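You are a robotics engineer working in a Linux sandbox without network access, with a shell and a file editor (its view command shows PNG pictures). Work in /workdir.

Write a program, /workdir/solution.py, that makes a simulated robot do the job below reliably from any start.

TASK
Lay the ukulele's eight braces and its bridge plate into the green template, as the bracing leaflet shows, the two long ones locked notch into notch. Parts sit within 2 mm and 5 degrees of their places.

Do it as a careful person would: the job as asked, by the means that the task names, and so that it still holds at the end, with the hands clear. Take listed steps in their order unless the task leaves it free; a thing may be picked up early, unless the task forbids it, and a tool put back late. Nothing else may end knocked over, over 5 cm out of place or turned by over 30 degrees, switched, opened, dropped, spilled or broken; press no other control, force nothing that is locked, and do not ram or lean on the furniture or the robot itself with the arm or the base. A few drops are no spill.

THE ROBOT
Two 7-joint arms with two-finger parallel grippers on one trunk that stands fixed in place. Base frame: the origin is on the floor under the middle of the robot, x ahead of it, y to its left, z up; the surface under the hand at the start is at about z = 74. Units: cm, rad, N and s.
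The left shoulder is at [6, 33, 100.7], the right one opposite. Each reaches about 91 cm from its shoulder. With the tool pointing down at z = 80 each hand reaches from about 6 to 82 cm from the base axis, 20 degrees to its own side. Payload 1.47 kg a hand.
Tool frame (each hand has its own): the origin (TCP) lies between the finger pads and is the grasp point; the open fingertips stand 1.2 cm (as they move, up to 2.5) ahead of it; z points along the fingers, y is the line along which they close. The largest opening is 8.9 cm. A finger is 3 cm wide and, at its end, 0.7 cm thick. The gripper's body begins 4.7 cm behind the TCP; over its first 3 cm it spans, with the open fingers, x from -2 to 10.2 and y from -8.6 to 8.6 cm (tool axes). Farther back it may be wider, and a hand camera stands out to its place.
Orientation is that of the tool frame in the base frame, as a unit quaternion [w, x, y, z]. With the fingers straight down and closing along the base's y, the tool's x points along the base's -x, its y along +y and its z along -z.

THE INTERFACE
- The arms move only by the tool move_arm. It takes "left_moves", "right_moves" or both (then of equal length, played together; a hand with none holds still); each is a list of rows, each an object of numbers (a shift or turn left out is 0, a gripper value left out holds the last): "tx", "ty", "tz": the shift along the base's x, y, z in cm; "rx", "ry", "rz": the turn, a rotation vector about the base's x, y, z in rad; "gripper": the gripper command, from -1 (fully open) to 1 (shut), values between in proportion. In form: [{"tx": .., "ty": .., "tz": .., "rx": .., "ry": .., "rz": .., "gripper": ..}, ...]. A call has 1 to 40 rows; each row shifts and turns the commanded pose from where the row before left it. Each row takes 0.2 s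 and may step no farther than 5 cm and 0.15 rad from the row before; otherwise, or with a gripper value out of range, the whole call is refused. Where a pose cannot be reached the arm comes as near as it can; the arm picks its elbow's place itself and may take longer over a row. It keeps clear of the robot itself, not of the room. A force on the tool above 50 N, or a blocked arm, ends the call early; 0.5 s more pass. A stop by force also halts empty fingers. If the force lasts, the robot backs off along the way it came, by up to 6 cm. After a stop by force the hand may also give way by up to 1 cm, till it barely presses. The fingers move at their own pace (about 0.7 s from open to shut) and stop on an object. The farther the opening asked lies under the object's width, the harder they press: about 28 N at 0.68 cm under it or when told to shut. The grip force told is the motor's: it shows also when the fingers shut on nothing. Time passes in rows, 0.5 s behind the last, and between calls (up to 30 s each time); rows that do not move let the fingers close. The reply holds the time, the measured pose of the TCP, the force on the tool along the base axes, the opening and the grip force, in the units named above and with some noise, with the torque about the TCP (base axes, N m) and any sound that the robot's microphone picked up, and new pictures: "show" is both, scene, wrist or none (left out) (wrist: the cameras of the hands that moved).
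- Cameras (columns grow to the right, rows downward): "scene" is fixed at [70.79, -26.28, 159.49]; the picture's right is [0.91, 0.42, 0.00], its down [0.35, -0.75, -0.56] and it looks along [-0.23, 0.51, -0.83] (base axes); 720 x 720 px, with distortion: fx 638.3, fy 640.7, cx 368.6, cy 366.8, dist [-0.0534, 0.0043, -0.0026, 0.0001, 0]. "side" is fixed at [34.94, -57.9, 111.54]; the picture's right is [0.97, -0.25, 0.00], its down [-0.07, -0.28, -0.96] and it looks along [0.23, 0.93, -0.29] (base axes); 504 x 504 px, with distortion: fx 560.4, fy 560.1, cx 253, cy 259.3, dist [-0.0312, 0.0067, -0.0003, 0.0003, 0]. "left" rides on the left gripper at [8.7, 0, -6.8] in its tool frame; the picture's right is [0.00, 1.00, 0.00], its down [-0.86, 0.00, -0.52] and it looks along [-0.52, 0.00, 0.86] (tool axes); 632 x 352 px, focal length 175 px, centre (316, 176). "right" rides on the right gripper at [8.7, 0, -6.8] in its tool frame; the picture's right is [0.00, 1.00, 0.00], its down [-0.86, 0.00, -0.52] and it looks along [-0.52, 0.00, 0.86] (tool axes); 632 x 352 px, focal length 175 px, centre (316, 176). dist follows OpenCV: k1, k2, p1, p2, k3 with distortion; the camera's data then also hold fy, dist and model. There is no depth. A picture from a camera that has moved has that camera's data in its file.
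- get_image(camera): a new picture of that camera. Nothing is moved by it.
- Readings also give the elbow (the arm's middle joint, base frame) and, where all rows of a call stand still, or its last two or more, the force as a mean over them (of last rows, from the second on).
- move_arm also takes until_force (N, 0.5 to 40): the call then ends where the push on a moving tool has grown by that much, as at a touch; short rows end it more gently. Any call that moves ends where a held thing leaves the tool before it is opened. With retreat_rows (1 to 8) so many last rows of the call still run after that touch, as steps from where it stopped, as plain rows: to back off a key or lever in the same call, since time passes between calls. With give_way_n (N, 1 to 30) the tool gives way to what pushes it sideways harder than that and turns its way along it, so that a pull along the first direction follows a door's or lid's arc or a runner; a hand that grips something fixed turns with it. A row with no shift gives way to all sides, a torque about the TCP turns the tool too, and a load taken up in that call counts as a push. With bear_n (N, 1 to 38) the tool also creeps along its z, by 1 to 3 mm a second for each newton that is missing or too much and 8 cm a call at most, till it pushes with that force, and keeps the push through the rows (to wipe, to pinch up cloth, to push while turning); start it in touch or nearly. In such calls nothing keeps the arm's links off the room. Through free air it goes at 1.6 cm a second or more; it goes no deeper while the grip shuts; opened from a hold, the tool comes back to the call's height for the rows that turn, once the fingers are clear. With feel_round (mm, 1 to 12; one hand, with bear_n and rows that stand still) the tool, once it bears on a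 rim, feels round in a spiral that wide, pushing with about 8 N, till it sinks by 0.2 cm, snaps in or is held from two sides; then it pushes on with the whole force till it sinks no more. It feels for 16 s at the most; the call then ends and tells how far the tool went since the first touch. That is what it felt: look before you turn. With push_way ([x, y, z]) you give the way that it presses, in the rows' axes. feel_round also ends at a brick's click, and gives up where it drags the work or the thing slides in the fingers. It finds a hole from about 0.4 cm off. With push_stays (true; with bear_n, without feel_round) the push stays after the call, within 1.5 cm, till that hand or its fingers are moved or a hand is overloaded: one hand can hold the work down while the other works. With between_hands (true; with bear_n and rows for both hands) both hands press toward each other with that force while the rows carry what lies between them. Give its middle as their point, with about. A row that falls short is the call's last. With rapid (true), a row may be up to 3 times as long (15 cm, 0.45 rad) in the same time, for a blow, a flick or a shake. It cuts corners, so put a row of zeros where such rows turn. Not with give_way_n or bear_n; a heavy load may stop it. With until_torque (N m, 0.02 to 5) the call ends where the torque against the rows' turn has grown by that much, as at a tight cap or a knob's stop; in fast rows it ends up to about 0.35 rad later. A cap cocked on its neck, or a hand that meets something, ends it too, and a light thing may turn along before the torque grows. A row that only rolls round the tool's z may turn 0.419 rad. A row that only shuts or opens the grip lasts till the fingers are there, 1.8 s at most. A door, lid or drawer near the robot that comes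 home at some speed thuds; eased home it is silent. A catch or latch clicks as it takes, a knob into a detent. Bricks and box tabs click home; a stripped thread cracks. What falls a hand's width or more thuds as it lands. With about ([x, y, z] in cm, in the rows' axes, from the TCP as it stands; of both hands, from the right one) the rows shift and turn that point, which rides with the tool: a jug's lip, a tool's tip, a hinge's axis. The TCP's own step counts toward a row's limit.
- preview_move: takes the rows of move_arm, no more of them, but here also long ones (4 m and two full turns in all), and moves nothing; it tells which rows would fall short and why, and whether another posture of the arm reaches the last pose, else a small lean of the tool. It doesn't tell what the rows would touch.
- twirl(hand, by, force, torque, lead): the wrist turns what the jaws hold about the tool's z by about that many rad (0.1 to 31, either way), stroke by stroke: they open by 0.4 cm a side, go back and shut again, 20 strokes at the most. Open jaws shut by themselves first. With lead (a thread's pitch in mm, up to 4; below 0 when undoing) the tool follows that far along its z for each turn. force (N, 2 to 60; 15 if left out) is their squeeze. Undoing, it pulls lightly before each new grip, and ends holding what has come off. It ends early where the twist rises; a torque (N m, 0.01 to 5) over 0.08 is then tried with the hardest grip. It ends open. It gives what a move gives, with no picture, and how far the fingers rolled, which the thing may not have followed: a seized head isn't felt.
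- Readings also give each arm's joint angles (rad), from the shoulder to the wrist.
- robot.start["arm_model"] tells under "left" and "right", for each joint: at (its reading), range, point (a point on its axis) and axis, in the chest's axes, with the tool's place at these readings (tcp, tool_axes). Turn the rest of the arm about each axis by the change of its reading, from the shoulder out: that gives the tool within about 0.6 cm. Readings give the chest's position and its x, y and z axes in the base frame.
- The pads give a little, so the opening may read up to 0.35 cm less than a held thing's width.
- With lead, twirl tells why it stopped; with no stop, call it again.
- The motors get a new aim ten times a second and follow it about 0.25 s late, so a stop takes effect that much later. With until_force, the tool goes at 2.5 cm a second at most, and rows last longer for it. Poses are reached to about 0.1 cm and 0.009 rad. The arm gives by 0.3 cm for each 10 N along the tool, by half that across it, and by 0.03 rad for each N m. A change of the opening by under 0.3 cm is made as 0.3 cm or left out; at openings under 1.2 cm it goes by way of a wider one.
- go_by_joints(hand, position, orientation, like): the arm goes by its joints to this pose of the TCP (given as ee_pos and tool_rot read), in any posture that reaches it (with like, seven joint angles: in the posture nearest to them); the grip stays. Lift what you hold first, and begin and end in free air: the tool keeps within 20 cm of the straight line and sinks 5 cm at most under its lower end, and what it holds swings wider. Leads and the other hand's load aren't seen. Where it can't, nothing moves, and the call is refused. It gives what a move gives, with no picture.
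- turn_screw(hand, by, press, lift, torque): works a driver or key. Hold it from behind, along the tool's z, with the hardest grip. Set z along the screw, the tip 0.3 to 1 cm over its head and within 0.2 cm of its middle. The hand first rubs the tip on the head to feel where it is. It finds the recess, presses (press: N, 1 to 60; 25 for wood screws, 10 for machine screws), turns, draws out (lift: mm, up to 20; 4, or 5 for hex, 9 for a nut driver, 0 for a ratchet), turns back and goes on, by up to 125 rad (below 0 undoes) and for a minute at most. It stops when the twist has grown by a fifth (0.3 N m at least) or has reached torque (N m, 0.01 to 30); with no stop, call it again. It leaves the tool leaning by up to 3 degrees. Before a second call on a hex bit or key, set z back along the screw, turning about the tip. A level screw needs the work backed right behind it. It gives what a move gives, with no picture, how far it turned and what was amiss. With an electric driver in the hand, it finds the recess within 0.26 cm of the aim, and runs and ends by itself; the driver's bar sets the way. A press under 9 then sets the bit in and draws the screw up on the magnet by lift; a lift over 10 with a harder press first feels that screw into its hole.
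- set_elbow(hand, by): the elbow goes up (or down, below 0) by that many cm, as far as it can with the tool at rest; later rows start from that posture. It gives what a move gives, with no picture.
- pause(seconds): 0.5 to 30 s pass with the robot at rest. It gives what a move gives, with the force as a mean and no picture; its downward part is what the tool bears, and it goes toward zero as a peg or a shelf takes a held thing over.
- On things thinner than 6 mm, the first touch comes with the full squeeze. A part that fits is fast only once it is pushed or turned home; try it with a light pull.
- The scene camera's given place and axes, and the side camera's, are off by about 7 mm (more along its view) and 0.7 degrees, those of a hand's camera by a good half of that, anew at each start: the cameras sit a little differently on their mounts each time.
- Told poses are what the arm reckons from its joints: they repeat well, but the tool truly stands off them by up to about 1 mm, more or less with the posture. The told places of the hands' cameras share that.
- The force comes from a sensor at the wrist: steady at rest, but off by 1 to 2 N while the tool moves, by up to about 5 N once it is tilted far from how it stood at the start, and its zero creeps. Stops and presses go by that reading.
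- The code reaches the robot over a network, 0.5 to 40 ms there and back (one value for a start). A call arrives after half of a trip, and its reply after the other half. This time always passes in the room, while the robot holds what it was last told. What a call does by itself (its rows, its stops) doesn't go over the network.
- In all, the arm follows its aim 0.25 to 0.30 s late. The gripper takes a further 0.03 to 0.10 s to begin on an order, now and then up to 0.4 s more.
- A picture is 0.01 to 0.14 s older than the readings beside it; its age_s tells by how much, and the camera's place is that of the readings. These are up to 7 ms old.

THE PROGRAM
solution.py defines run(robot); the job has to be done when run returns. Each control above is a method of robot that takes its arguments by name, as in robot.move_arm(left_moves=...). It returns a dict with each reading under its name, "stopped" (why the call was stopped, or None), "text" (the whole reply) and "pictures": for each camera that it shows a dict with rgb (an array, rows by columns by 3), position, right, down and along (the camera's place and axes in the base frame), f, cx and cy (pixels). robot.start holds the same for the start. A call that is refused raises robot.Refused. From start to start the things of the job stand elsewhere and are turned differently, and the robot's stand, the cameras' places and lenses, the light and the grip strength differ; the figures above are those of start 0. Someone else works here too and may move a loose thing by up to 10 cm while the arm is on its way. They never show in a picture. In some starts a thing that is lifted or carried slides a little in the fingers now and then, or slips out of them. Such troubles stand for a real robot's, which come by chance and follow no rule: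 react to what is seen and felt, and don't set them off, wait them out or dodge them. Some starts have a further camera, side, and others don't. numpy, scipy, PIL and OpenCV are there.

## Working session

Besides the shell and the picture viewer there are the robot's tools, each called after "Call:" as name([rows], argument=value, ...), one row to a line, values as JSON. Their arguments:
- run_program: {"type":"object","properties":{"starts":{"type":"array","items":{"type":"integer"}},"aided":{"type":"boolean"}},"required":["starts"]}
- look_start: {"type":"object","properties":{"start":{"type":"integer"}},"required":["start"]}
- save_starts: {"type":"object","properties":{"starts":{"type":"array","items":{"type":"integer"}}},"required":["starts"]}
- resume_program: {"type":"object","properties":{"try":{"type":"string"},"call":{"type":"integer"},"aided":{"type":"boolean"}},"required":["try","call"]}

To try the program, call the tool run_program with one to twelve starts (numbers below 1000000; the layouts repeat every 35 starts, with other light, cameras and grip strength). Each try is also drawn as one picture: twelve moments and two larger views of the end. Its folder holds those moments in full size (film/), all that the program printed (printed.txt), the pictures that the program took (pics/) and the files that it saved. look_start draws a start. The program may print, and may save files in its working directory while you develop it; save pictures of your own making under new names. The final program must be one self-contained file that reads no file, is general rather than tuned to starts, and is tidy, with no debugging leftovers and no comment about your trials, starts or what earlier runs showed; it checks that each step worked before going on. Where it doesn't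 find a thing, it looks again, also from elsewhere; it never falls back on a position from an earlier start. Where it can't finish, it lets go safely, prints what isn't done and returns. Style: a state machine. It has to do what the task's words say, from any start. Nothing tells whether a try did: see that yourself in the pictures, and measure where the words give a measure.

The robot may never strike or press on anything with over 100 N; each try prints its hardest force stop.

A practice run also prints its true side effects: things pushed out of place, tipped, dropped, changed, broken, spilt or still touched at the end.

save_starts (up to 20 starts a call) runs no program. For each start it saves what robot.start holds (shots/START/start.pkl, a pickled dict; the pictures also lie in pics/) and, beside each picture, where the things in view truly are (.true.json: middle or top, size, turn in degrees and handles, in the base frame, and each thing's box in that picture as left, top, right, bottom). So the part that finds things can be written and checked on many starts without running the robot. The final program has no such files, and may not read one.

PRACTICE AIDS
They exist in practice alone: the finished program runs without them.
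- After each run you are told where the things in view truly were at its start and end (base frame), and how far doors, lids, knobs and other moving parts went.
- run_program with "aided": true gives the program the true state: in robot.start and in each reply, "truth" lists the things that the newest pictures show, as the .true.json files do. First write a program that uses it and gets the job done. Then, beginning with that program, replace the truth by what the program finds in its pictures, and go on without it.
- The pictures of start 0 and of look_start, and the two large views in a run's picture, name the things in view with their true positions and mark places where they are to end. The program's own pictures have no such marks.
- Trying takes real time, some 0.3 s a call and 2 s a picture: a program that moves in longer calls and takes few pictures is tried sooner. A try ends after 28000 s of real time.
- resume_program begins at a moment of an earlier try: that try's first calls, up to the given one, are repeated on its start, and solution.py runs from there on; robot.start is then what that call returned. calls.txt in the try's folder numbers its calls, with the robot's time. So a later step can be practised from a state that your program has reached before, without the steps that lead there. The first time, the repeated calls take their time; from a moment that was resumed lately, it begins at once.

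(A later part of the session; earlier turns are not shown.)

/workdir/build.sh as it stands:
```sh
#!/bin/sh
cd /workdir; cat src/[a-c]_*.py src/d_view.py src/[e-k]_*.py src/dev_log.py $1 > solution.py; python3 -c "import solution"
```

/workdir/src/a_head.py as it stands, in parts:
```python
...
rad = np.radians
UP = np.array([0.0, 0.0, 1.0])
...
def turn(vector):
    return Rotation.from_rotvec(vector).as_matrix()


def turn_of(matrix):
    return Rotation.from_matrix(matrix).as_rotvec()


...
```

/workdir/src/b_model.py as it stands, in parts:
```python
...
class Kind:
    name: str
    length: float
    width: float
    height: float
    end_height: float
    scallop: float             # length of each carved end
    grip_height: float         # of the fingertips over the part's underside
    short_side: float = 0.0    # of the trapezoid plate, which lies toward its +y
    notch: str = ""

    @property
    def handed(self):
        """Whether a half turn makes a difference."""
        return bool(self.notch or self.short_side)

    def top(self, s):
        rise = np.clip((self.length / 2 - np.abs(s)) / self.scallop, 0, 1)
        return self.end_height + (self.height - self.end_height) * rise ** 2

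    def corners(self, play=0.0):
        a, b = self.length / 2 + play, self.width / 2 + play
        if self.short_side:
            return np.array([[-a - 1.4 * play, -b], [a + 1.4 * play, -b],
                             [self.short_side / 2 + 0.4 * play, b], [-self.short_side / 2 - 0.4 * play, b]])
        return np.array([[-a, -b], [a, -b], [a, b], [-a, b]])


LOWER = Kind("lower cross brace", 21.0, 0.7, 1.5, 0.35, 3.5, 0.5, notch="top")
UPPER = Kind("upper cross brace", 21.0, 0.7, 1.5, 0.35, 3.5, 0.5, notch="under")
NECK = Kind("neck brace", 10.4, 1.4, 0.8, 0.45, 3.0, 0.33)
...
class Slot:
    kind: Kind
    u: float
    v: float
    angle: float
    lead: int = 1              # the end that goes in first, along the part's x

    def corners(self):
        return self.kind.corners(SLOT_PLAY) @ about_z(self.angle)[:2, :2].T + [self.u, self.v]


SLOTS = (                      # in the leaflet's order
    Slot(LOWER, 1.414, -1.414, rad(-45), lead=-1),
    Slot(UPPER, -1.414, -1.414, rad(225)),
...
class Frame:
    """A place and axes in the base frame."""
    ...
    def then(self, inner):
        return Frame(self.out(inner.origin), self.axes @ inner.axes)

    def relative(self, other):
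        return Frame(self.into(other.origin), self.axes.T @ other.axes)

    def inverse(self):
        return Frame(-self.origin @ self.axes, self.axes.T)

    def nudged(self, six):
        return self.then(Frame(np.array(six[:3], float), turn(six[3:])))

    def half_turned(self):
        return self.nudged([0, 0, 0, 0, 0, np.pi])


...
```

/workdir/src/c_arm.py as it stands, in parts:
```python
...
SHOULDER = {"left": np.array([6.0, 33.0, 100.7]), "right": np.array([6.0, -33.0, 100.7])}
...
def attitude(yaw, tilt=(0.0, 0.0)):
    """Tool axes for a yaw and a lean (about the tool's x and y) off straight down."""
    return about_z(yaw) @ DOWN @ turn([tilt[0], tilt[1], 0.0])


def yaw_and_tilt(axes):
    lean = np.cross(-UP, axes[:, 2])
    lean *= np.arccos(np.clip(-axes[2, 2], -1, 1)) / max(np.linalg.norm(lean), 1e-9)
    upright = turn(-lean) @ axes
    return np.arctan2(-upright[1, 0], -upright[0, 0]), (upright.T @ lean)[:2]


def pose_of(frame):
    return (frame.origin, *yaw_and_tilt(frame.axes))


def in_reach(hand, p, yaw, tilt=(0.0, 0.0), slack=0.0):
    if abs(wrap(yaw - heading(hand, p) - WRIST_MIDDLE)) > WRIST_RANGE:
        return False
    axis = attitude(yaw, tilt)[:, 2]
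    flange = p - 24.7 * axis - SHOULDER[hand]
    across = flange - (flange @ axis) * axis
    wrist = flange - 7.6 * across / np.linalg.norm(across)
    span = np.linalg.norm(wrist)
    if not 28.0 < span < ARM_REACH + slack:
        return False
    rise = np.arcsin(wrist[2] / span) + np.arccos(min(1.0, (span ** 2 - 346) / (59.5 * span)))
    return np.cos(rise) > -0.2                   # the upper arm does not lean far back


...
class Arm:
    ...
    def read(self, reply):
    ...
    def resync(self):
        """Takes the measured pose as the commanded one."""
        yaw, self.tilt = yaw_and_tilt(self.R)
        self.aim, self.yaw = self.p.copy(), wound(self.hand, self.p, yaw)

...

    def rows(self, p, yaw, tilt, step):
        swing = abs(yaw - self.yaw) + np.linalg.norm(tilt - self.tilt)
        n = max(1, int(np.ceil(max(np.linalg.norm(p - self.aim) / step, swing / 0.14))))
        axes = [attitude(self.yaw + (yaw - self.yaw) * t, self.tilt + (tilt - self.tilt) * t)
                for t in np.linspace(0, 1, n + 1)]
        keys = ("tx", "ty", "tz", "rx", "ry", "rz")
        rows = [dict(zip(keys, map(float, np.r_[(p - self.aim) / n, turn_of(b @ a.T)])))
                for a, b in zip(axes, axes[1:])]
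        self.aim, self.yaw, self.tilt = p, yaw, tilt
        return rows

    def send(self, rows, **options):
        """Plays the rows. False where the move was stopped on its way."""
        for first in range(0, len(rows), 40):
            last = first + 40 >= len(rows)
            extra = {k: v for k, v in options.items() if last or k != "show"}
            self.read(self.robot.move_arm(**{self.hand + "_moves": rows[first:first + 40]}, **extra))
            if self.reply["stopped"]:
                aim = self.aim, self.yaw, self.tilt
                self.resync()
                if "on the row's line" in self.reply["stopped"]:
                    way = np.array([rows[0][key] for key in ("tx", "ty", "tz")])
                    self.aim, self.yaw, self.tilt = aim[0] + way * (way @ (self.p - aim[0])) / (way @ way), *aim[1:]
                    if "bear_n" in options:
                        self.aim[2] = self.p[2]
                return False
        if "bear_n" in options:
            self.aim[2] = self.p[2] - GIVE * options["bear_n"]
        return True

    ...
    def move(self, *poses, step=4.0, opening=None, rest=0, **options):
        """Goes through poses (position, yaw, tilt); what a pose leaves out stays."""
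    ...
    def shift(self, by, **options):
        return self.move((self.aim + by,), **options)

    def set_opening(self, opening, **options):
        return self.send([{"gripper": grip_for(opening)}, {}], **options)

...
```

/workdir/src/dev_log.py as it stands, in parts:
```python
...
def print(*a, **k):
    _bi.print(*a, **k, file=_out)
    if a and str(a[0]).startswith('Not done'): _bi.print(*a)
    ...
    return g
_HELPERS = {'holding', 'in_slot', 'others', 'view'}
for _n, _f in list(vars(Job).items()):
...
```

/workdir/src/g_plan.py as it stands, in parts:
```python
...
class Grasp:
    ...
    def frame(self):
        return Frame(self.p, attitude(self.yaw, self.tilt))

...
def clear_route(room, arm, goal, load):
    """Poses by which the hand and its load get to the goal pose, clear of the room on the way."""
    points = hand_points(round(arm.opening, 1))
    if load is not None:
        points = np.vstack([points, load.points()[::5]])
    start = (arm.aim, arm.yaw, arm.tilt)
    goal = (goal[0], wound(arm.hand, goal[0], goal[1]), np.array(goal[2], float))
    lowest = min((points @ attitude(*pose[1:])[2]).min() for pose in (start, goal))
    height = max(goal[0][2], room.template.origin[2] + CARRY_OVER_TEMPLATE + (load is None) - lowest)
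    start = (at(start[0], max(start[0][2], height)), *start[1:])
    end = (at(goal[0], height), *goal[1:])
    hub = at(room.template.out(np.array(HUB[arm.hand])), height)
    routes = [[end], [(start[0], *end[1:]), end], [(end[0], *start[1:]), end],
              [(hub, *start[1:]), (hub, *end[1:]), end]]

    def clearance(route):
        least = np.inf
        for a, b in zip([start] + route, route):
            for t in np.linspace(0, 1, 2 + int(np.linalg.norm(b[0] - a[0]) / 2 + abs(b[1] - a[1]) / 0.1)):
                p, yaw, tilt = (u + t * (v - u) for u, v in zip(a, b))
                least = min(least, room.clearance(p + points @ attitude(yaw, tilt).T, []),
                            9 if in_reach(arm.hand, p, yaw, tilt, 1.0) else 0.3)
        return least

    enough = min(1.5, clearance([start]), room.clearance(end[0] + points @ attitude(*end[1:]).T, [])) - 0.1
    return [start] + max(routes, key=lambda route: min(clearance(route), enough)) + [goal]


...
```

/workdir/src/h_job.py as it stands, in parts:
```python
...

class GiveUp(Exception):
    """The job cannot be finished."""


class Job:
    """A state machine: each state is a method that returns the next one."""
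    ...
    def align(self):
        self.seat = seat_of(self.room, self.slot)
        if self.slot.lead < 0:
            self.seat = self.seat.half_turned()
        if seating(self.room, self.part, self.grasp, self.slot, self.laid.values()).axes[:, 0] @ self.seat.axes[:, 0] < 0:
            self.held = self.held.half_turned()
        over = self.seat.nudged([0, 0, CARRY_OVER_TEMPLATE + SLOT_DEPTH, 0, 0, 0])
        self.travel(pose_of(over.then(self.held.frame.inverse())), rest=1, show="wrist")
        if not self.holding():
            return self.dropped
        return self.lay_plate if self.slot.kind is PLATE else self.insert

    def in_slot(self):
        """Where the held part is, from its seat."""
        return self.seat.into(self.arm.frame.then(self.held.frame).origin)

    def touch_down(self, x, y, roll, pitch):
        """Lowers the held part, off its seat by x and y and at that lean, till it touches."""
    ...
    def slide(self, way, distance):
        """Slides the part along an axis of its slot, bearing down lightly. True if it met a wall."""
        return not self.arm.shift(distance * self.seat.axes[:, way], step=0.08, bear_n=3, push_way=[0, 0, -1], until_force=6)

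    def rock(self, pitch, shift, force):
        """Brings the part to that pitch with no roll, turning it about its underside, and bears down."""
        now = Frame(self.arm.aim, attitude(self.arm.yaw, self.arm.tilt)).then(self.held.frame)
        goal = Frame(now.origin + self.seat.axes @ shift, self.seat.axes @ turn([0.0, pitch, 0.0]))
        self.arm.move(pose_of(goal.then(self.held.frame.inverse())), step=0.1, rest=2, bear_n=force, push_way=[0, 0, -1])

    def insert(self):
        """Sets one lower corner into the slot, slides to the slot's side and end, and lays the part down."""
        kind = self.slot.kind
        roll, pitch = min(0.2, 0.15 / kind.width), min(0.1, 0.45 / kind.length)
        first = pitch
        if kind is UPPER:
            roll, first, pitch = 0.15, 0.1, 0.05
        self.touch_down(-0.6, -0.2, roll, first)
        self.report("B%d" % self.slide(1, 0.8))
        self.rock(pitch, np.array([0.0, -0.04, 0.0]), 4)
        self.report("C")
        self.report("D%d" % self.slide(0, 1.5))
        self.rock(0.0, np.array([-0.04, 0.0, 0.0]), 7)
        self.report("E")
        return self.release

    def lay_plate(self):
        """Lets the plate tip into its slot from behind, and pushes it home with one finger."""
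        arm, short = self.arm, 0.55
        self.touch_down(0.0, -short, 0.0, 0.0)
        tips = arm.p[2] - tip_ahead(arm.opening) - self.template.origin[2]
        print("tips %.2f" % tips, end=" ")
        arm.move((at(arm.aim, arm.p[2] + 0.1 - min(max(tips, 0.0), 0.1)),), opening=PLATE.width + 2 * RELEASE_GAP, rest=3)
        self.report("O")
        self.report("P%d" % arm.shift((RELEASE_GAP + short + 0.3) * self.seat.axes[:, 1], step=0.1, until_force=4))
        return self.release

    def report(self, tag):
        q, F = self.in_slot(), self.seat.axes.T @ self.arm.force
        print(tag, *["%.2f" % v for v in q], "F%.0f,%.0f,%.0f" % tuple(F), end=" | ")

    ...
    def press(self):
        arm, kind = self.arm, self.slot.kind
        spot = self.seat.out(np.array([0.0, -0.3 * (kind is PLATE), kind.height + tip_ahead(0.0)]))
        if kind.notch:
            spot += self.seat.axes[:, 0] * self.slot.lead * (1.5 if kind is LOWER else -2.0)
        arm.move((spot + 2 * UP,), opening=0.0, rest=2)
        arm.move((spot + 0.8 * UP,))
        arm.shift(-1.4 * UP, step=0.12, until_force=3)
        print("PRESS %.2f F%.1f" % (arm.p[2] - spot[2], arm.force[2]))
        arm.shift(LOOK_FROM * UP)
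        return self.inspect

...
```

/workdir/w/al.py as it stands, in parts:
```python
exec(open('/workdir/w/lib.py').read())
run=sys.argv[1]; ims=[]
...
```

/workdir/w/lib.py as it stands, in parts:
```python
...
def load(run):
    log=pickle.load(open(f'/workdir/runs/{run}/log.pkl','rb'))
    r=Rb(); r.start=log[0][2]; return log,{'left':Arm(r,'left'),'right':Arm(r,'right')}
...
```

```bash
cd /workdir; python3 - <<'E'
exec(open('/workdir/w/lib.py').read())
log,A=load('014_start10'); a=A['left']
def span(p,R):
    axis=R[:,2]; fl=p-24.7*axis-SHOULDER['left']; ac=fl-(fl@axis)*axis; return np.linalg.norm(fl-7.6*ac/np.linalg.norm(ac))
for i in (251,252,253,254,257,258,259):
    a.read(log[i-1][2]); p,R=a.p.copy(),a.R.copy(); sp=[]
    for r in log[i][1].get('left_moves',[]):
        p=p+[r.get(k,0) for k in('tx','ty','tz')]; R=turn([r.get(k,0) for k in('rx','ry','rz')])@R; sp.append(round(span(p,R),1))
    y,t=yaw_and_tilt(R); a.read(log[i][2]); y2,t2=yaw_and_tilt(a.R)
    print(i,'cmd',p,np.degrees([y,*t]).round(),sp,'got',a.p,np.degrees([y2,*t2]).round(),span(a.p,a.R).round(1),a.joints[3])
print([l for l in log[252][2]['text'].split('\n') if 'joint' not in l and ':' in l][-4:], log[252][2].keys())
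print(log[0][2]['arm_model']['left'])
E
```

```text
251 cmd [70.69 13.31 83.85] [-135.    0.    0.] [] got [70.72 13.32 83.89] [-135.    0.    0.] 60.5 1.138
252 cmd [74.227  3.464 81.798] [  7.  -5. -16.] [np.float64(60.8), np.float64(61.1), np.float64(61.5), np.float64(61.9), np.float64(62.4), np.float64(62.9), np.float64(63.4), np.float64(63.9), np.float64(64.4), np.float64(64.9), np.float64(65.4), np.float64(65.9), np.float64(66.3), np.float64(66.6), np.float64(66.9), np.float64(67.1), np.float64(67.2), np.float64(67.3), np.float64(67.2), np.float64(67.1), np.float64(66.9), np.float64(66.6), np.float64(66.2), np.float64(65.8), np.float64(65.3), np.float64(64.7), np.float64(64.2), np.float64(63.6), np.float64(63.0), np.float64(62.4), np.float64(62.4), np.float64(62.4)] got [71.73 10.08 83.2 ] [152.  -2.  -5.] 64.9 0.426
253 cmd [74.68   3.677 79.576] [  7.  -5. -16.] [np.float64(65.4), np.float64(65.8), np.float64(66.2), np.float64(66.5), np.float64(66.8), np.float64(67.0), np.float64(67.2), np.float64(67.2), np.float64(67.1), np.float64(67.0), np.float64(66.8), np.float64(66.5), np.float64(66.1), np.float64(65.7), np.float64(65.2), np.float64(64.6), np.float64(64.0), np.float64(63.4), np.float64(62.8), np.float64(62.2), np.float64(62.6)] got [71.62  9.95 83.18] [148.  -2.  -5.] 64.9 0.438
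254 cmd [72.199 10.209 81.073] [148.  -2.  -5.] [np.float64(64.9), np.float64(65.0), np.float64(65.0), np.float64(65.1), np.float64(65.1)] got [72.03 10.27 81.07] [148.  -2.  -5.] 64.8 0.454
257 cmd [69.545 18.809 93.362] [-114.  -15.  -15.] [np.float64(65.4), np.float64(66.4), np.float64(66.4), np.float64(66.3), np.float64(66.1), np.float64(65.7), np.float64(65.3), np.float64(64.7), np.float64(64.0), np.float64(63.1), np.float64(62.2), np.float64(61.2), np.float64(60.0), np.float64(58.8), np.float64(57.5), np.float64(56.2), np.float64(54.8), np.float64(54.8), np.float64(54.8)] got [70.77  9.79 87.28] [148.  -2.  -6.] 64.8 0.499
258 cmd [74.092  3.439 81.778] [  7.  -5. -16.] [np.float64(64.8), np.float64(65.3), np.float64(65.7), np.float64(66.1), np.float64(66.4), np.float64(66.6), np.float64(66.8), np.float64(66.9), np.float64(67.0), np.float64(66.9), np.float64(66.8), np.float64(66.5), np.float64(66.3), np.float64(65.9), np.float64(65.5), np.float64(65.0), np.float64(64.5), np.float64(63.9), np.float64(63.3), np.float64(62.8), np.float64(62.3), np.float64(62.2), np.float64(62.2)] got [70.79  9.64 87.13] [145.  -2.  -5.] 64.9 0.412
259 cmd [74.678  3.712 79.576] [  7.  -5. -16.] [np.float64(65.3), np.float64(65.8), np.float64(66.1), np.float64(66.4), np.float64(66.7), np.float64(66.8), np.float64(66.9), np.float64(66.9), np.float64(66.8), np.float64(66.6), np.float64(66.3), np.float64(65.9), np.float64(65.5), np.float64(65.0), np.float64(64.5), np.float64(63.9), np.float64(63.3), np.float64(62.8), np.float64(62.2), np.float64(62.5)] got [70.72  9.55 87.02] [142.  -2.  -6.] 64.9 0.452
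['right_grasp_force: 0.0', 'right_elbow: [0.98, -37.2, 129.69]', 'chest position: [-0.01, -0.0, 100.69]', 'chest axes: [[1.0, 0.0, 0.0], [0.0, 1.0, 0.0], [0.0, 0.0, 1.0]]'] dict_keys(['stopped', 'text', 'time', 'left_ee_pos', 'left_tool_rot', 'left_ft_force', 'left_ft_torque', 'left_opening', 'left_grasp_force', 'left_joint angles', 'left_elbow', 'left hand out of reach, approached as far as the arm can', 'right_ee_pos', 'right_tool_rot', 'right_ft_force', 'right_ft_torque', 'right_opening', 'right_grasp_force', 'right_joint angles', 'right_elbow', "left joints allow a turn about the tool's z of", 'chest position', 'chest axes', 'truth', 'pictures', 'real'])
{'at': [-1.00775, -0.61383, 0.80791, 2.24484, 0.43808, 1.36886, 2.74924], 'range': [[-3.05433, 3.05433], [-2.02458, 2.05949], [-3.05433, 3.05433], [-0.05236, 3.15905], [-3.05433, 3.05433], [-1.65806, 3.10669], [-3.05433, 3.05433]], 'point': [[6.0, 33.0, 0.0], [6.0, 33.0, 0.0], [-3.01, 18.73, 23.95], [1.78, 19.21, 26.04], [35.33, 29.57, 26.09], [35.33, 29.57, 26.09], [42.36, 32.5, 16.4]], 'axis': [[0.0, 0.0, -1.0], [-0.8456, 0.5338, 0.0], [0.3075, 0.4871, -0.8174], [-0.2689, 0.8685, 0.4164], [-0.905, -0.3758, 0.1992], [-0.3833, 0.9236, 0.0007], [-0.0009, -0.0011, 1.0]], 'slides': [False, False, False, False, False, False, False], 'tcp': [42.38, 32.52, 1.42], 'tool_axes': [[-1.0, -0.0011, -0.001], [-0.0011, 1.0, 0.0011], [0.0009, 0.0011, -1.0]]}
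```

```bash
cd /workdir; python3 - <<'E'
p='src/b_model.py'; s=open(p).read()
s=s.replace("    lead: int = 1              # the end that goes in first, along the part's x\n","    side: int = 1              # the wall, along the part's y, that the part is laid against\n")
s=s.replace("rad(-45), lead=-1)","rad(-45), side=-1)")
open(p,'w').write(s)

p='src/c_arm.py'; s=open(p).read()
s=s.replace('''def in_reach(''','''def between(a, b, t):
    """The pose at that share of the way from a to b. The lean changes evenly in the base's axes."""
    p, yaw = (u + t * (v - u) for u, v in zip(a[:2], b[:2]))
    leans = [attitude(pose[1])[:, :2] @ pose[2] for pose in (a, b)]
    return p, yaw, (leans[0] + t * (leans[1] - leans[0])) @ attitude(yaw)[:, :2]


def in_reach(''')
a=s.index('    def rows(self'); b=s.index('    def send(self')
s=s[:a]+'''    @property
    def pose(self):
        return self.aim, self.yaw, self.tilt

    def rows(self, p, yaw, tilt, step):
        swing = np.hypot(yaw - self.yaw, np.linalg.norm(attitude(yaw, tilt)[:, 2] - attitude(self.yaw, self.tilt)[:, 2]))
        n = max(1, int(np.ceil(max(np.linalg.norm(p - self.aim) / step, swing / 0.12))))
        while True:
            axes = [attitude(*between(self.pose, (p, yaw, tilt), t)[1:]) for t in np.linspace(0, 1, n + 1)]
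            turns = [turn_of(b @ a.T) for a, b in zip(axes, axes[1:])]
            if np.linalg.norm(turns, axis=1).max() < 0.145:
                break
            n += 1
        keys = ("tx", "ty", "tz", "rx", "ry", "rz")
        rows = [dict(zip(keys, map(float, np.r_[(p - self.aim) / n, by]))) for by in turns]
        self.aim, self.yaw, self.tilt = p, yaw, tilt
        return rows

'''+s[b:]
s=s.replace('''            if self.reply["stopped"]:
                aim = self.aim, self.yaw, self.tilt
                self.resync()
                if "on the row's line" in self.reply["stopped"]:''','''            if self.reply["stopped"] or "out of reach" in self.reply["text"]:
                aim = self.pose
                self.resync()
                if "on the row's line" in self.reply["text"]:''')
open(p,'w').write(s)

p='src/g_plan.py'; s=open(p).read()
s=s.replace('''                p, yaw, tilt = (u + t * (v - u) for u, v in zip(a, b))
''','''                p, yaw, tilt = between(a, b, t)
''').replace("9 if in_reach(arm.hand, p, yaw, tilt, 1.0) else 0.3)","9 if in_reach(arm.hand, p, yaw, tilt, 0.7) else -0.2)")
s=s.replace("start = (arm.aim, arm.yaw, arm.tilt)","start = arm.pose")
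open(p,'w').write(s)

p='src/h_job.py'; s=open(p).read()
s=s.replace('''        if self.slot.lead < 0:
            self.seat = self.seat.half_turned()
''','')
s=s.replace("self.slot.lead * (1.5 if kind is LOWER else -2.0)","(1.5 if kind is LOWER else -2.0)")
a=s.index('    def rock(self'); b=s.index('    def lay_plate(')
s=s[:a]+'''    def rock(self, pitch, shift, force):
        """Brings the part to that pitch with no roll, turning it about its leading end, and bears down."""
        nose = Frame(np.array([self.slot.kind.length / 2, 0.0, 0.0]), np.eye(3))
        now = Frame(self.arm.aim, attitude(self.arm.yaw, self.arm.tilt)).then(self.held.frame).then(nose)
        lean = turn_of(now.axes.T @ self.seat.axes @ turn([0.0, pitch, 0.0]))
        poses = [Frame(now.origin + t * self.seat.axes @ shift, now.axes @ turn(t * lean))
                 .then(self.held.frame.then(nose).inverse()) for t in (1 / 3, 2 / 3, 1)]
        self.arm.move(*map(pose_of, poses), step=0.08, rest=2, bear_n=force, push_way=[0, 0, -1])

    def insert(self):
        """Sets one lower corner into the slot, slides to the slot's side and end, and lays the part down."""
        kind, side = self.slot.kind, self.slot.side
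        roll, pitch = min(0.2, 0.15 / kind.width), min(0.1, 0.45 / kind.length)
        if kind is UPPER:
            pitch = 0.145
        self.touch_down(-0.6, -0.2 * side, roll * side, pitch)
        self.report("B%d" % self.slide(1, 0.8 * side))
        self.rock(pitch, np.array([0.0, -0.04 * side, 0.0]), 4)
        self.report("C")
        self.report("D%d" % self.slide(0, 1.5))
        if kind is UPPER:
            self.rock(0.04, np.array([*self.preload, 0.0]), 3)
            self.report("L")
            for way in (1, -2):
                if self.in_slot()[2] > 0.58:
                    self.report("S%d" % self.slide(1, 0.2 * way))
        self.rock(0.0, np.array([-0.04, 0.0, 0.0]), 7)
        self.report("E")
        return self.release

    preload = (0.06, 0.03)

'''+s[b:]
open(p,'w').write(s)
E
cat > src/x_ins.py <<'E'
_ins = Job.insert
_rng = np.random.default_rng()
def _tl(self):
    self.arm.send([{}], show='wrist'); print('T', [(t['tilt']) for t in self.arm.reply.get('truth', []) if 'cross' in t['name']], end=' ')
def _insert(self):
    r = _ins(self)
    if self.slot.kind is UPPER:
        held = self.held; _tl(self)
        for k in range(8):
            self.arm.shift(3.0 * UP, step=0.25)
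            e = _rng.uniform(-1, 1, 2) * [0.3, 0.1]
            self.held = replace(held, frame=held.frame.nudged([e[0], e[1], 0, 0, 0, 0]))
            self.preload = [(0.0, 0.0), (0.12, 0.06), (0.06, 0.03), (0.06, -0.03)][k % 4]
            print('\n  again', e.round(2), self.preload, end=' ')
            _ins(self); _tl(self)
        self.inspect = lambda: None
    return r
Job.insert = _insert
E
./build.sh src/x_ins.py; grep -o "left hand out of reach[^\n]*" -m1 -r runs/014_start10/*.txt | head -2; python3 - <<'E'
exec(open('/workdir/w/lib.py').read())
log,A=load('014_start10'); print([l for l in log[252][2]['text'].split('\n') if 'reach' in l]); print(log[254][2]['stopped'], log[44][2]['stopped'],log[45][2]['stopped'])
print({l[2].get('stopped','') and l[2]['stopped'][18:] for l in log})
E
```

```text
['left hand out of reach, approached as far as the arm can: row 11 (row 11: the arm is stretched; short by 0.5 cm and 0.122 rad)']
None None None
{None, "(left hand): the force on the tool changed by as much as was asked; the commanded pose now lies on the row's line, as far along as the tool got", "right hand): the force on the tool changed by as much as was asked; the commanded pose now lies on the row's line, as far along as the tool got", "left hand): the force on the tool changed by as much as was asked; the commanded pose now lies on the row's line, as far along as the tool got"}
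```

Call:
run_program(starts=[10,7,22,1], aided=true)

```text
start 10: the program crashed; ended at 338 s after 152 calls; force stops 0; side effects: brace over is still touched; picture: runs/015_start10/film.png
truly, at the start (base frame, cm): lower cross brace middle [59.9, 59.1, 74.7], turned -6.0 degrees; upper cross brace middle [63.2, 54.8, 74.7], turned 5.0 degrees; transverse bar middle [59.5, 50.7, 74.8], turned -1.0 degrees; neck brace middle [56.6, 46.5, 74.4], turned -5.0 degrees; long tone bar middle [45.8, 2.5, 74.6], turned 14.0 degrees; short tone bar middle [46.0, 23.4, 74.6], turned -84.0 degrees; finger brace middle [65.7, 2.5, 74.5], turned 29.0 degrees; finger brace middle [74.9, 4.1, 74.5], turned -173.0 degrees; bridge plate middle [68.5, -7.8, 75.0], turned 2.0 degrees; white plug middle [52.0, -18.4, 74.5], turned 90.0 degrees; white plug middle [52.0, -22.6, 74.5], turned 90.0 degrees; plate rest middle [68.5, -7.8, 74.4], turned -88.0 degrees; white lead middle [62.0, -20.5, 74.2]; yellow plug middle [48.9, -32.0, 74.5], turned 0.0 degrees; yellow plug middle [53.1, -32.0, 74.5], turned 0.0 degrees
truly, at the end (base frame, cm): lower cross brace middle [63.4, 24.4, 76.6], turned -45.0 degrees; upper cross brace middle [60.6, 24.3, 77.0], turned -135.0 degrees; transverse bar middle [59.5, 50.7, 74.8], turned -1.0 degrees; neck brace middle [56.6, 46.5, 74.4], turned -5.0 degrees; long tone bar middle [45.8, 2.5, 74.6], turned 14.0 degrees; short tone bar middle [46.0, 23.4, 74.6], turned -84.0 degrees; finger brace middle [65.7, 2.5, 74.5], turned 29.0 degrees; finger brace middle [74.9, 4.1, 74.5], turned -173.0 degrees; bridge plate middle [68.5, -7.8, 75.0], turned 2.0 degrees; yellow lead middle [51.0, -41.0, 74.2]; yellow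 plug middle [48.9, -32.0, 74.5], turned 0.0 degrees; yellow plug middle [53.1, -32.0, 74.5], turned 0.0 degrees; bracing leaflet middle [88.3, 27.7, 87.3], turned -90.0 degrees; white plug middle [52.0, -22.6, 74.5], turned 90.0 degrees; white plug middle [52.0, -18.4, 74.5], turned 90.0 degrees; plate rest middle [68.5, -7.8, 74.4], turned -88.0 degrees
Traceback (most recent call last):
  File "solution.py", line 1581, in run
    _run(p)
    ~~~~^^^
  File "solution.py", line 1500, in run
    state = state()
  File "solution.py", line 1566, in g
    self.robot.states.append((len(self.robot.log) - 1, name, _dump(self)))
                                                             ~~~~~^^^^^^
  File "solution.py", line 1520, in _dump
    b = _io.BytesIO(); P(b).dump(job.__dict__); return b.getvalue()
                       ~~~~~~~~~^^^^^^^^^^^^^^
AttributeError: Can't get local object '_insert.<locals>.<lambda>'

start 7: the program crashed; ended at 341 s after 154 calls; force stops 0; side effects: brace over is still touched; picture: runs/015_start7/film.png
truly, at the start (base frame, cm): lower cross brace middle [65.0, 62.6, 74.7], turned 179.0 degrees; upper cross brace middle [52.0, 59.6, 74.7], turned 180.0 degrees; transverse bar middle [40.5, 43.8, 74.8], turned 37.0 degrees; neck brace middle [58.7, 52.6, 74.4], turned -27.0 degrees; long tone bar middle [38.8, 8.6, 74.6], turned -27.0 degrees; short tone bar middle [74.0, -0.3, 74.6], turned 140.0 degrees; finger brace middle [49.4, 7.8, 74.5], turned 108.0 degrees; finger brace middle [51.3, 2.9, 74.5], turned 158.0 degrees; bridge plate middle [64.9, 3.9, 75.0], turned -3.0 degrees; white plug middle [52.0, -13.4, 74.5], turned 90.0 degrees; white plug middle [52.0, -17.6, 74.5], turned 90.0 degrees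; plate rest middle [64.9, 3.9, 74.4], turned -93.0 degrees; white lead middle [62.0, -15.5, 74.2]; yellow plug middle [48.9, -27.0, 74.5], turned 0.0 degrees; yellow plug middle [53.1, -27.0, 74.5], turned 0.0 degrees
truly, at the end (base frame, cm): lower cross brace middle [63.4, 29.4, 76.6], turned -45.0 degrees; upper cross brace middle [60.6, 29.4, 77.1], turned -135.0 degrees; transverse bar middle [40.5, 43.8, 74.8], turned 37.0 degrees; neck brace middle [48.8, 53.5, 74.4], turned -26.0 degrees; long tone bar middle [38.8, 8.6, 74.6], turned -27.0 degrees; short tone bar middle [74.0, -0.3, 74.6], turned 140.0 degrees; finger brace middle [49.4, 7.8, 74.5], turned 108.0 degrees; finger brace middle [51.3, 2.9, 74.5], turned 158.0 degrees; bridge plate middle [64.9, 3.9, 75.0], turned -3.0 degrees; yellow lead middle [51.0, -36.0, 74.2]; bracing leaflet middle [86.1, 27.5, 87.3], turned -91.0 degrees; plate rest middle [64.9, 3.9, 74.4], turned -93.0 degrees; yellow plug middle [48.9, -27.0, 74.5], turned 0.0 degrees; yellow plug middle [53.1, -27.0, 74.5], turned 0.0 degrees; white plug middle [52.0, -17.6, 74.5], turned 90.0 degrees; white plug middle [52.0, -13.4, 74.5], turned 90.0 degrees
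Traceback (most recent call last):
  File "solution.py", line 1581, in run
    _run(p)
    ~~~~^^^
  File "solution.py", line 1500, in run
    state = state()
  File "solution.py", line 1566, in g
    self.robot.states.append((len(self.robot.log) - 1, name, _dump(self)))
                                                             ~~~~~^^^^^^
  File "solution.py", line 1520, in _dump
    b = _io.BytesIO(); P(b).dump(job.__dict__); return b.getvalue()
                       ~~~~~~~~~^^^^^^^^^^^^^^
AttributeError: Can't get local object '_insert.<locals>.<lambda>'

start 22: the program crashed; ended at 338 s after 158 calls; force stops 0; side effects: brace over is still touched; picture: runs/015_start22/film.png
truly, at the start (base frame, cm): lower cross brace middle [50.5, 58.2, 74.7], turned -175.0 degrees; upper cross brace middle [60.1, 54.2, 74.7], turned 1.0 degrees; transverse bar middle [76.7, 50.7, 74.8], turned 1.0 degrees; neck brace middle [60.5, 49.7, 74.4], turned -165.0 degrees; long tone bar middle [57.6, 2.1, 74.6], turned 11.0 degrees; short tone bar middle [79.2, -3.5, 74.6], turned 117.0 degrees; finger brace middle [41.8, 7.1, 74.5], turned 179.0 degrees; finger brace middle [52.6, -7.7, 74.5], turned 133.0 degrees; bridge plate middle [63.7, -7.3, 75.0], turned -9.0 degrees; white plug middle [52.0, -18.4, 74.5], turned 90.0 degrees; white plug middle [52.0, -22.6, 74.5], turned 90.0 degrees; plate rest middle [63.7, -7.3, 74.4], turned -99.0 degrees; white lead middle [62.0, -20.4, 74.2]; yellow plug middle [48.9, -31.9, 74.5], turned 0.0 degrees
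truly, at the end (base frame, cm): lower cross brace middle [63.4, 24.3, 76.6], turned -45.0 degrees; upper cross brace middle [60.6, 24.3, 76.7], turned -135.0 degrees; transverse bar middle [76.7, 50.7, 74.8], turned 1.0 degrees; neck brace middle [60.5, 49.7, 74.4], turned -165.0 degrees; long tone bar middle [57.6, 2.1, 74.6], turned 11.0 degrees; short tone bar middle [79.2, -3.5, 74.6], turned 117.0 degrees; finger brace middle [41.8, 7.1, 74.5], turned 179.0 degrees; finger brace middle [52.6, -7.7, 74.5], turned 133.0 degrees; bridge plate middle [63.7, -7.3, 75.0], turned -9.0 degrees; yellow lead middle [51.1, -41.0, 74.2]; yellow plug middle [48.9, -31.9, 74.5], turned 0.0 degrees; yellow plug middle [53.1, -31.9, 74.5], turned 0.0 degrees; bracing leaflet middle [88.4, 24.5, 87.3], turned -90.0 degrees; white plug middle [52.0, -22.6, 74.5], turned 90.0 degrees; plate rest middle [63.7, -7.3, 74.4], turned -99.0 degrees; white plug middle [52.0, -18.4, 74.5], turned 90.0 degrees
Traceback (most recent call last):
  File "solution.py", line 1581, in run
    _run(p)
    ~~~~^^^
  File "solution.py", line 1500, in run
    state = state()
  File "solution.py", line 1566, in g
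    self.robot.states.append((len(self.robot.log) - 1, name, _dump(self)))
                                                             ~~~~~^^^^^^
  File "solution.py", line 1520, in _dump
    b = _io.BytesIO(); P(b).dump(job.__dict__); return b.getvalue()
                       ~~~~~~~~~^^^^^^^^^^^^^^
AttributeError: Can't get local object '_insert.<locals>.<lambda>'

start 1: the program crashed; ended at 335 s after 152 calls; force stops 0; side effects: brace over is still touched; picture: runs/015_start1/film.png
truly, at the start (base frame, cm): lower cross brace middle [66.9, 58.4, 74.7], turned 2.0 degrees; upper cross brace middle [60.4, 55.1, 74.7], turned 3.0 degrees; transverse bar middle [56.6, 51.8, 74.8], turned -3.0 degrees; neck brace middle [61.5, 47.5, 74.4], turned -9.0 degrees; long tone bar middle [74.4, -10.1, 74.6], turned 85.0 degrees; short tone bar middle [36.6, 5.1, 74.6], turned -138.0 degrees; finger brace middle [36.3, 17.3, 74.5], turned 21.0 degrees; finger brace middle [47.0, -8.8, 74.5], turned 41.0 degrees; bridge plate middle [57.3, -6.6, 75.0], turned -1.0 degrees; plate rest middle [57.3, -6.6, 74.4], turned -91.0 degrees; white plug middle [52.0, -18.4, 74.5], turned 90.0 degrees; white plug middle [52.0, -22.6, 74.5], turned 90.0 degrees; white lead middle [62.0, -20.4, 74.2]
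truly, at the end (base frame, cm): lower cross brace middle [63.3, 24.3, 76.6], turned -45.0 degrees; upper cross brace middle [60.5, 24.3, 76.8], turned -135.0 degrees; transverse bar middle [56.6, 51.8, 74.8], turned -3.0 degrees; neck brace middle [61.5, 47.5, 74.4], turned -9.0 degrees; long tone bar middle [74.4, -10.1, 74.6], turned 85.0 degrees; short tone bar middle [36.6, 5.1, 74.6], turned -138.0 degrees; finger brace middle [36.3, 17.3, 74.5], turned 21.0 degrees; finger brace middle [47.0, -8.8, 74.5], turned 41.0 degrees; bridge plate middle [57.3, -6.6, 75.0], turned -1.0 degrees; yellow lead middle [51.1, -41.0, 74.2]; yellow plug middle [48.9, -31.9, 74.5], turned 0.0 degrees; yellow plug middle [53.1, -31.9, 74.5], turned 0.0 degrees; bracing leaflet middle [87.2, 25.7, 87.3], turned -88.0 degrees; white plug middle [52.0, -22.6, 74.5], turned 90.0 degrees; plate rest middle [57.3, -6.6, 74.4], turned -91.0 degrees; white plug middle [52.0, -18.4, 74.5], turned 90.0 degrees
Traceback (most recent call last):
  File "solution.py", line 1581, in run
    _run(p)
    ~~~~^^^
  File "solution.py", line 1500, in run
    state = state()
  File "solution.py", line 1566, in g
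    self.robot.states.append((len(self.robot.log) - 1, name, _dump(self)))
                                                             ~~~~~^^^^^^
  File "solution.py", line 1520, in _dump
    b = _io.BytesIO(); P(b).dump(job.__dict__); return b.getvalue()
                       ~~~~~~~~~^^^^^^^^^^^^^^
AttributeError: Can't get local object '_insert.<locals>.<lambda>'
```

```bash
cd /workdir; for s in 10 7 22 1; do echo == $s; grep -A9 -E 'HELD upper' runs/015_start$s/dev.txt | grep -v -E 'HELD|SEEN' | sed -E 's/A [^|]*\| //; s/B[01] [^|]*\| C [^|]*\| //; s/again //' | cut -c1-220;  done
```

```text
== 10
D1 0.04 -0.06 0.70 F-2,1,0 | L -0.02 0.01 -0.08 F1,-1,4 | E 0.00 0.04 -0.17 F3,-2,7 | T [0, 0] 
  [-0.15 -0.03] (0.0, 0.0) D1 -0.06 0.04 1.22 F-1,0,0 | L -0.30 0.13 1.17 F-2,0,4 | S0 -0.32 0.22 1.16 F-1,-1,3 | S0 -0.17 0.03 1.21 F-1,2,2 | E -0.23 -0.04 -0.17 F0,-1,5 | T [0, 1] 
  [0.08 0.07] (0.12, 0.06) D1 0.16 0.04 1.14 F-1,1,0 | L 0.14 0.09 -0.07 F-2,-1,2 | E 0.14 0.11 -0.17 F0,-4,7 | T [0, 1] 
  [ 0.07 -0.07] (0.06, 0.03) D1 0.07 -0.17 0.51 F-1,1,1 | L 0.05 -0.08 -0.11 F1,0,3 | E 0.04 -0.03 -0.18 F2,-1,7 | T [0, 1] 
  [-0.02  0.  ] (0.06, -0.03) D1 -0.02 -0.05 0.48 F-1,1,0 | L -0.03 -0.05 -0.09 F1,1,3 | E -0.02 0.00 -0.19 F2,-1,7 | T [0, 1] 
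  [-0.13  0.02] (0.0, 0.0) D1 -0.08 -0.06 0.92 F-1,1,-0 | L -0.17 -0.03 -0.12 F0,-1,4 | E -0.17 -0.01 -0.19 F2,-2,7 | T [0, 1] 
  [-0.13 -0.07] (0.12, 0.06) D1 -0.17 -0.17 0.28 F-2,1,0 | L -0.12 -0.12 -0.07 F0,-0,4 | E -0.12 -0.07 -0.18 F1,-3,8 | T [0, 0] 
  [-0.02  0.09] (0.06, 0.03) D1 0.00 0.02 0.75 F-2,1,-0 | L -0.06 0.09 -0.09 F-1,-1,3 | E -0.05 0.09 -0.17 F2,-3,8 | T [0, 2] 
  [-0.21  0.02] (0.06, -0.03) D1 -0.22 -0.08 0.31 F-2,1,1 | L -0.24 -0.06 -0.10 F0,2,3 | E -0.22 -0.05 -0.15 F2,-0,6 | T [0, 2] 
== 7
D1 0.10 -0.01 1.28 F-1,0,1 | L 0.07 -0.03 0.08 F-0,-1,2 | E 0.03 0.02 -0.10 F2,-4,8 | T [0, 0] 
  [ 0.29 -0.03] (0.0, 0.0) D1 0.31 -0.14 0.72 F-2,1,1 | L 0.20 -0.08 -0.04 F1,-0,3 | E 0.22 -0.07 -0.14 F2,-0,7 | T [0, 0] 
  [ 0.16 -0.03] (0.12, 0.06) D1 0.19 -0.13 0.68 F-2,1,0 | L 0.16 -0.04 -0.06 F0,-1,3 | E 0.16 0.00 -0.13 F2,-3,7 | T [0, 1] 
  [-0.21  0.07] (0.06, 0.03) D1 -0.22 -0.08 0.51 F-1,1,1 | L -0.27 0.02 -0.04 F1,1,3 | E -0.28 0.01 -0.10 F2,-1,7 | T [0, 1] 
  [-0.21 -0.01] (0.06, -0.03) D1 -0.23 -0.15 0.37 F-1,1,0 | L -0.23 -0.09 -0.04 F1,1,3 | E -0.28 -0.08 -0.13 F3,0,7 | T [0, 2] 
  [-0.29  0.07] (0.0, 0.0) D1 -0.33 -0.03 0.20 F-1,1,1 | L -0.40 0.05 -0.04 F2,-0,4 | E -0.40 0.05 -0.15 F3,-2,7 | T [0, 2] 
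  [-0.03  0.01] (0.12, 0.06) D1 -0.07 -0.10 0.19 F-1,1,0 | L -0.07 -0.07 -0.05 F1,-1,4 | E -0.08 -0.01 -0.14 F2,-2,7 | T [0, 2] 
  [0.12 0.05] (0.06, 0.03) D1 0.09 -0.10 0.15 F-0,0,0 | L 0.02 -0.04 -0.09 F-0,-1,3 | E 0.01 0.00 -0.16 F2,-2,7 | T [0, 2] 
  [0.13 0.07] (0.06, -0.03) D1 0.08 -0.07 0.09 F-1,0,0 | L -0.03 -0.03 -0.08 F1,0,3 | E -0.00 -0.02 -0.16 F2,-2,7 | T [3, 1] 
== 22
D1 0.20 -0.06 1.29 F-1,-0,1 | L 0.15 -0.00 0.47 F-1,-1,4 | E 0.21 0.04 0.38 F1,-2,7 | T [25, 2] 
  [ 0.2  -0.04] (0.0, 0.0) D1 0.39 -0.08 1.30 F-2,0,1 | L 0.34 -0.08 0.17 F-0,0,1 | E 0.31 -0.08 -0.12 F2,-2,7 | T [0, 0] 
  [-0.22  0.  ] (0.12, 0.06) D1 -0.02 -0.05 1.30 F-2,0,1 | L -0.07 0.02 0.42 F-2,-2,3 | E -0.07 -0.03 -0.13 F2,-5,8 | T [0, 1] 
  [ 0.23 -0.01] (0.06, 0.03) D1 0.42 -0.08 1.22 F-2,0,1 | L 0.37 -0.05 0.19 F-1,-0,1 | E 0.35 -0.04 -0.12 F3,-3,7 | T [0, 1] 
  [-0.08  0.07] (0.06, -0.03) D1 0.10 -0.01 1.17 F-2,1,1 | L 0.07 0.00 0.06 F0,-0,2 | E 0.03 0.02 -0.12 F3,-3,7 | T [0, 1] 
  [-0.07 -0.02] (0.0, 0.0) D1 0.13 -0.08 1.17 F-1,0,2 | L 0.04 -0.08 -0.02 F1,0,1 | E -0.01 -0.06 -0.11 F3,-2,6 | T [0, 1] 
  [-0.15  0.07] (0.12, 0.06) D1 0.04 0.00 1.23 F-1,1,1 | L -0.01 0.12 0.38 F-1,-2,3 | E 0.00 0.07 -0.12 F2,-4,7 | T [0, 2] 
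  [-0.28 -0.02] (0.06, 0.03) D1 -0.08 -0.11 1.17 F-1,1,1 | L -0.14 -0.07 0.02 F-1,-1,2 | E -0.14 -0.04 -0.11 F3,-4,7 | T [0, 2] 
  [ 0.23 -0.01] (0.06, -0.03) D1 0.42 -0.15 1.16 F-1,1,1 | L 0.38 -0.11 0.09 F-0,-0,1 | E 0.35 -0.09 -0.13 F3,-2,7 | T [0, 1] 
== 1
D1 0.16 -0.02 1.29 F-0,0,0 | L 0.13 -0.01 0.11 F-1,-0,2 | E 0.13 0.03 -0.08 F2,-2,7 | T [0, 0] 
  [-0.14 -0.  ] (0.0, 0.0) D1 0.03 0.01 1.36 F-1,-0,0 | L 0.00 0.02 0.16 F-1,-1,2 | E -0.04 0.03 -0.11 F2,-2,7 | T [0, 0] 
  [ 0.01 -0.07] (0.12, 0.06) D1 0.14 -0.13 1.18 F-0,0,0 | L 0.13 -0.05 0.05 F-2,-1,2 | E 0.13 -0.04 -0.09 F1,-3,7 | T [0, 1] 
  [ 0.23 -0.04] (0.06, 0.03) D1 0.36 -0.13 1.07 F-1,-0,0 | L 0.34 -0.08 -0.02 F-0,-0,3 | E 0.31 -0.06 -0.08 F3,-2,7 | T [0, 1] 
  [-0.16 -0.06] (0.06, -0.03) D1 -0.03 -0.17 1.04 F-1,1,1 | L -0.06 -0.15 0.03 F1,1,3 | E -0.07 -0.11 -0.09 F3,-2,8 | T [0, 1] 
  [0.27 0.06] (0.0, 0.0) D1 0.40 -0.08 1.09 F-1,1,0 | L 0.39 0.01 -0.03 F1,0,2 | E 0.31 0.01 -0.08 F4,-1,8 | T [0, 1] 
  [-0.28  0.  ] (0.12, 0.06) D1 -0.12 -0.10 1.16 F-0,0,-0 | L -0.17 0.01 0.03 F-2,-1,2 | E -0.19 0.03 -0.06 F1,-4,7 | T [0, 1] 
  [0.24 0.08] (0.06, 0.03) D1 0.31 -0.06 0.90 F-0,1,-0 | L 0.31 0.04 0.03 F2,0,3 | E 0.25 0.09 -0.04 F3,-3,8 | T [0, 1] 
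  [-0.11  0.1 ] (0.06, -0.03) D1 -0.03 -0.04 0.78 F-1,1,0 | L -0.04 0.02 0.07 F1,2,3 | E -0.03 0.04 -0.01 F3,1,7 | T [0, 1] 
```

```bash
cd /workdir; python3 - <<'E'
p='src/h_job.py'; s=open(p).read()
a=s.index('    def rock(self'); b=s.index('    def lay_plate(')
s=s[:a]+'''    def rock(self, pitch, shift, **options):
        """Brings the part to that pitch with no roll, turning it about its leading end."""
        nose = self.held.frame.nudged([self.slot.kind.length / 2, 0, 0, 0, 0, 0])
        now = Frame(self.arm.aim, attitude(self.arm.yaw, self.arm.tilt)).then(nose)
        lean = turn_of(now.axes.T @ self.seat.axes @ turn([0.0, pitch, 0.0]))
        frames = [Frame(now.origin + t * self.seat.axes @ shift, now.axes @ turn(t * lean)) for t in (1 / 3, 2 / 3, 1)]
        self.arm.move(*[pose_of(frame.then(nose.inverse())) for frame in frames], step=0.1, rest=2, **options)

    def insert(self):
        """Sets one lower corner into the slot, slides to the slot's side and end, and lays the part down."""
        kind, side = self.slot.kind, self.slot.side
        if kind is UPPER:
            return self.lock()
        roll, pitch = min(0.2, 0.15 / kind.width), min(0.1, 0.45 / kind.length)
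        self.touch_down(-0.6, -0.2 * side, roll * side, pitch)
        self.report("B%d" % self.slide(1, 0.8 * side))
        self.rock(pitch, [0.0, -0.04 * side, 0.0], **bearing(4))
        self.report("C")
        self.report("D%d" % self.slide(0, 1.5))
        self.rock(0.0, [-0.04, 0.0, 0.0], **bearing(7))
        self.report("E")
        return self.release

    def lock(self):
        """Finds the slot's end with the brace's tip, high over the lower one, and swings it down into the notch."""
        arm, (x, y, _) = self.arm, self.seat.axes.T
        self.touch_down(-0.6, -0.2, 0.2, 0.165)
        arm.shift(-0.15 * UP)
        self.report("a")
        self.report("B%d" % arm.shift(0.7 * y, step=0.08, until_force=2.5))
        self.rock(0.165, [0.0, -0.04, -0.12])
        self.report("C")
        self.report("D%d" % arm.shift(1.5 * x, step=0.08, until_force=3))
        self.rock(0.07, [*self.preload, 0.0])
        self.report("K")
        self.rock(0.0, [0.0, 0.0, 0.0], **bearing(3))
        self.report("L")
        self.rock(0.0, [-0.04, 0.0, 0.0], **bearing(7))
        self.report("E")
        return self.release

    preload = (0.04, 0.0)

'''+s[b:]
s=s.replace("step=0.08, bear_n=3, push_way=[0, 0, -1], until_force=6)","step=0.08, until_force=6, **bearing(3))")
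s=s.replace('''class GiveUp(''','''def bearing(force):
    return {"bear_n": force, "push_way": [0, 0, -1]}


class GiveUp(''')
open(p,'w').write(s)
p='src/dev_log.py'; s=open(p).read()
s=s.replace("_HELPERS = {'holding',","_HELPERS = {'lock', 'holding',")
open(p,'w').write(s)
E
cat > src/x_ins.py <<'E'
_ins = Job.insert
_rng = np.random.default_rng()
def _tl(self):
    self.arm.send([{}], show='wrist'); print('T', [(t['tilt'], t['centre'][2]) for t in self.arm.reply.get('truth', []) if 'cross' in t['name']], end=' ')
def _insert(self):
    r = _ins(self)
    if self.slot.kind is UPPER:
        arm = self.arm; held = self.held; p0 = pose_of(self.seat.then(held.frame.inverse()))
        for k in range(7):
            arm.set_opening(1.6); arm.shift(3 * UP); _tl(self)
            arm.move(p0, step=1.0, until_force=8); arm.set_opening(0.0)
            held = replace(held, frame=arm.frame.relative(self.seat)); held.frame.origin[1] = 0
            arm.shift(3.0 * UP, step=0.25)
            e = _rng.uniform(-1, 1, 3) * [0.3, 0.1, 0.005]
            self.held = replace(held, frame=held.frame.nudged([e[0], e[1], 0, 0, 0, e[2]]))
            self.preload = [(0.0, 0.0), (0.08, 0.0), (0.04, 0.0), (0.04, -0.05)][k % 4]
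            print('\n  again', e.round(3).tolist(), self.preload, end=' ')
            _ins(self)
        arm.set_opening(1.6); arm.shift(3 * UP); _tl(self); self.held = None
        return None
    return r
Job.insert = _insert
E
./build.sh src/x_ins.py
```

```text
(no output)
```

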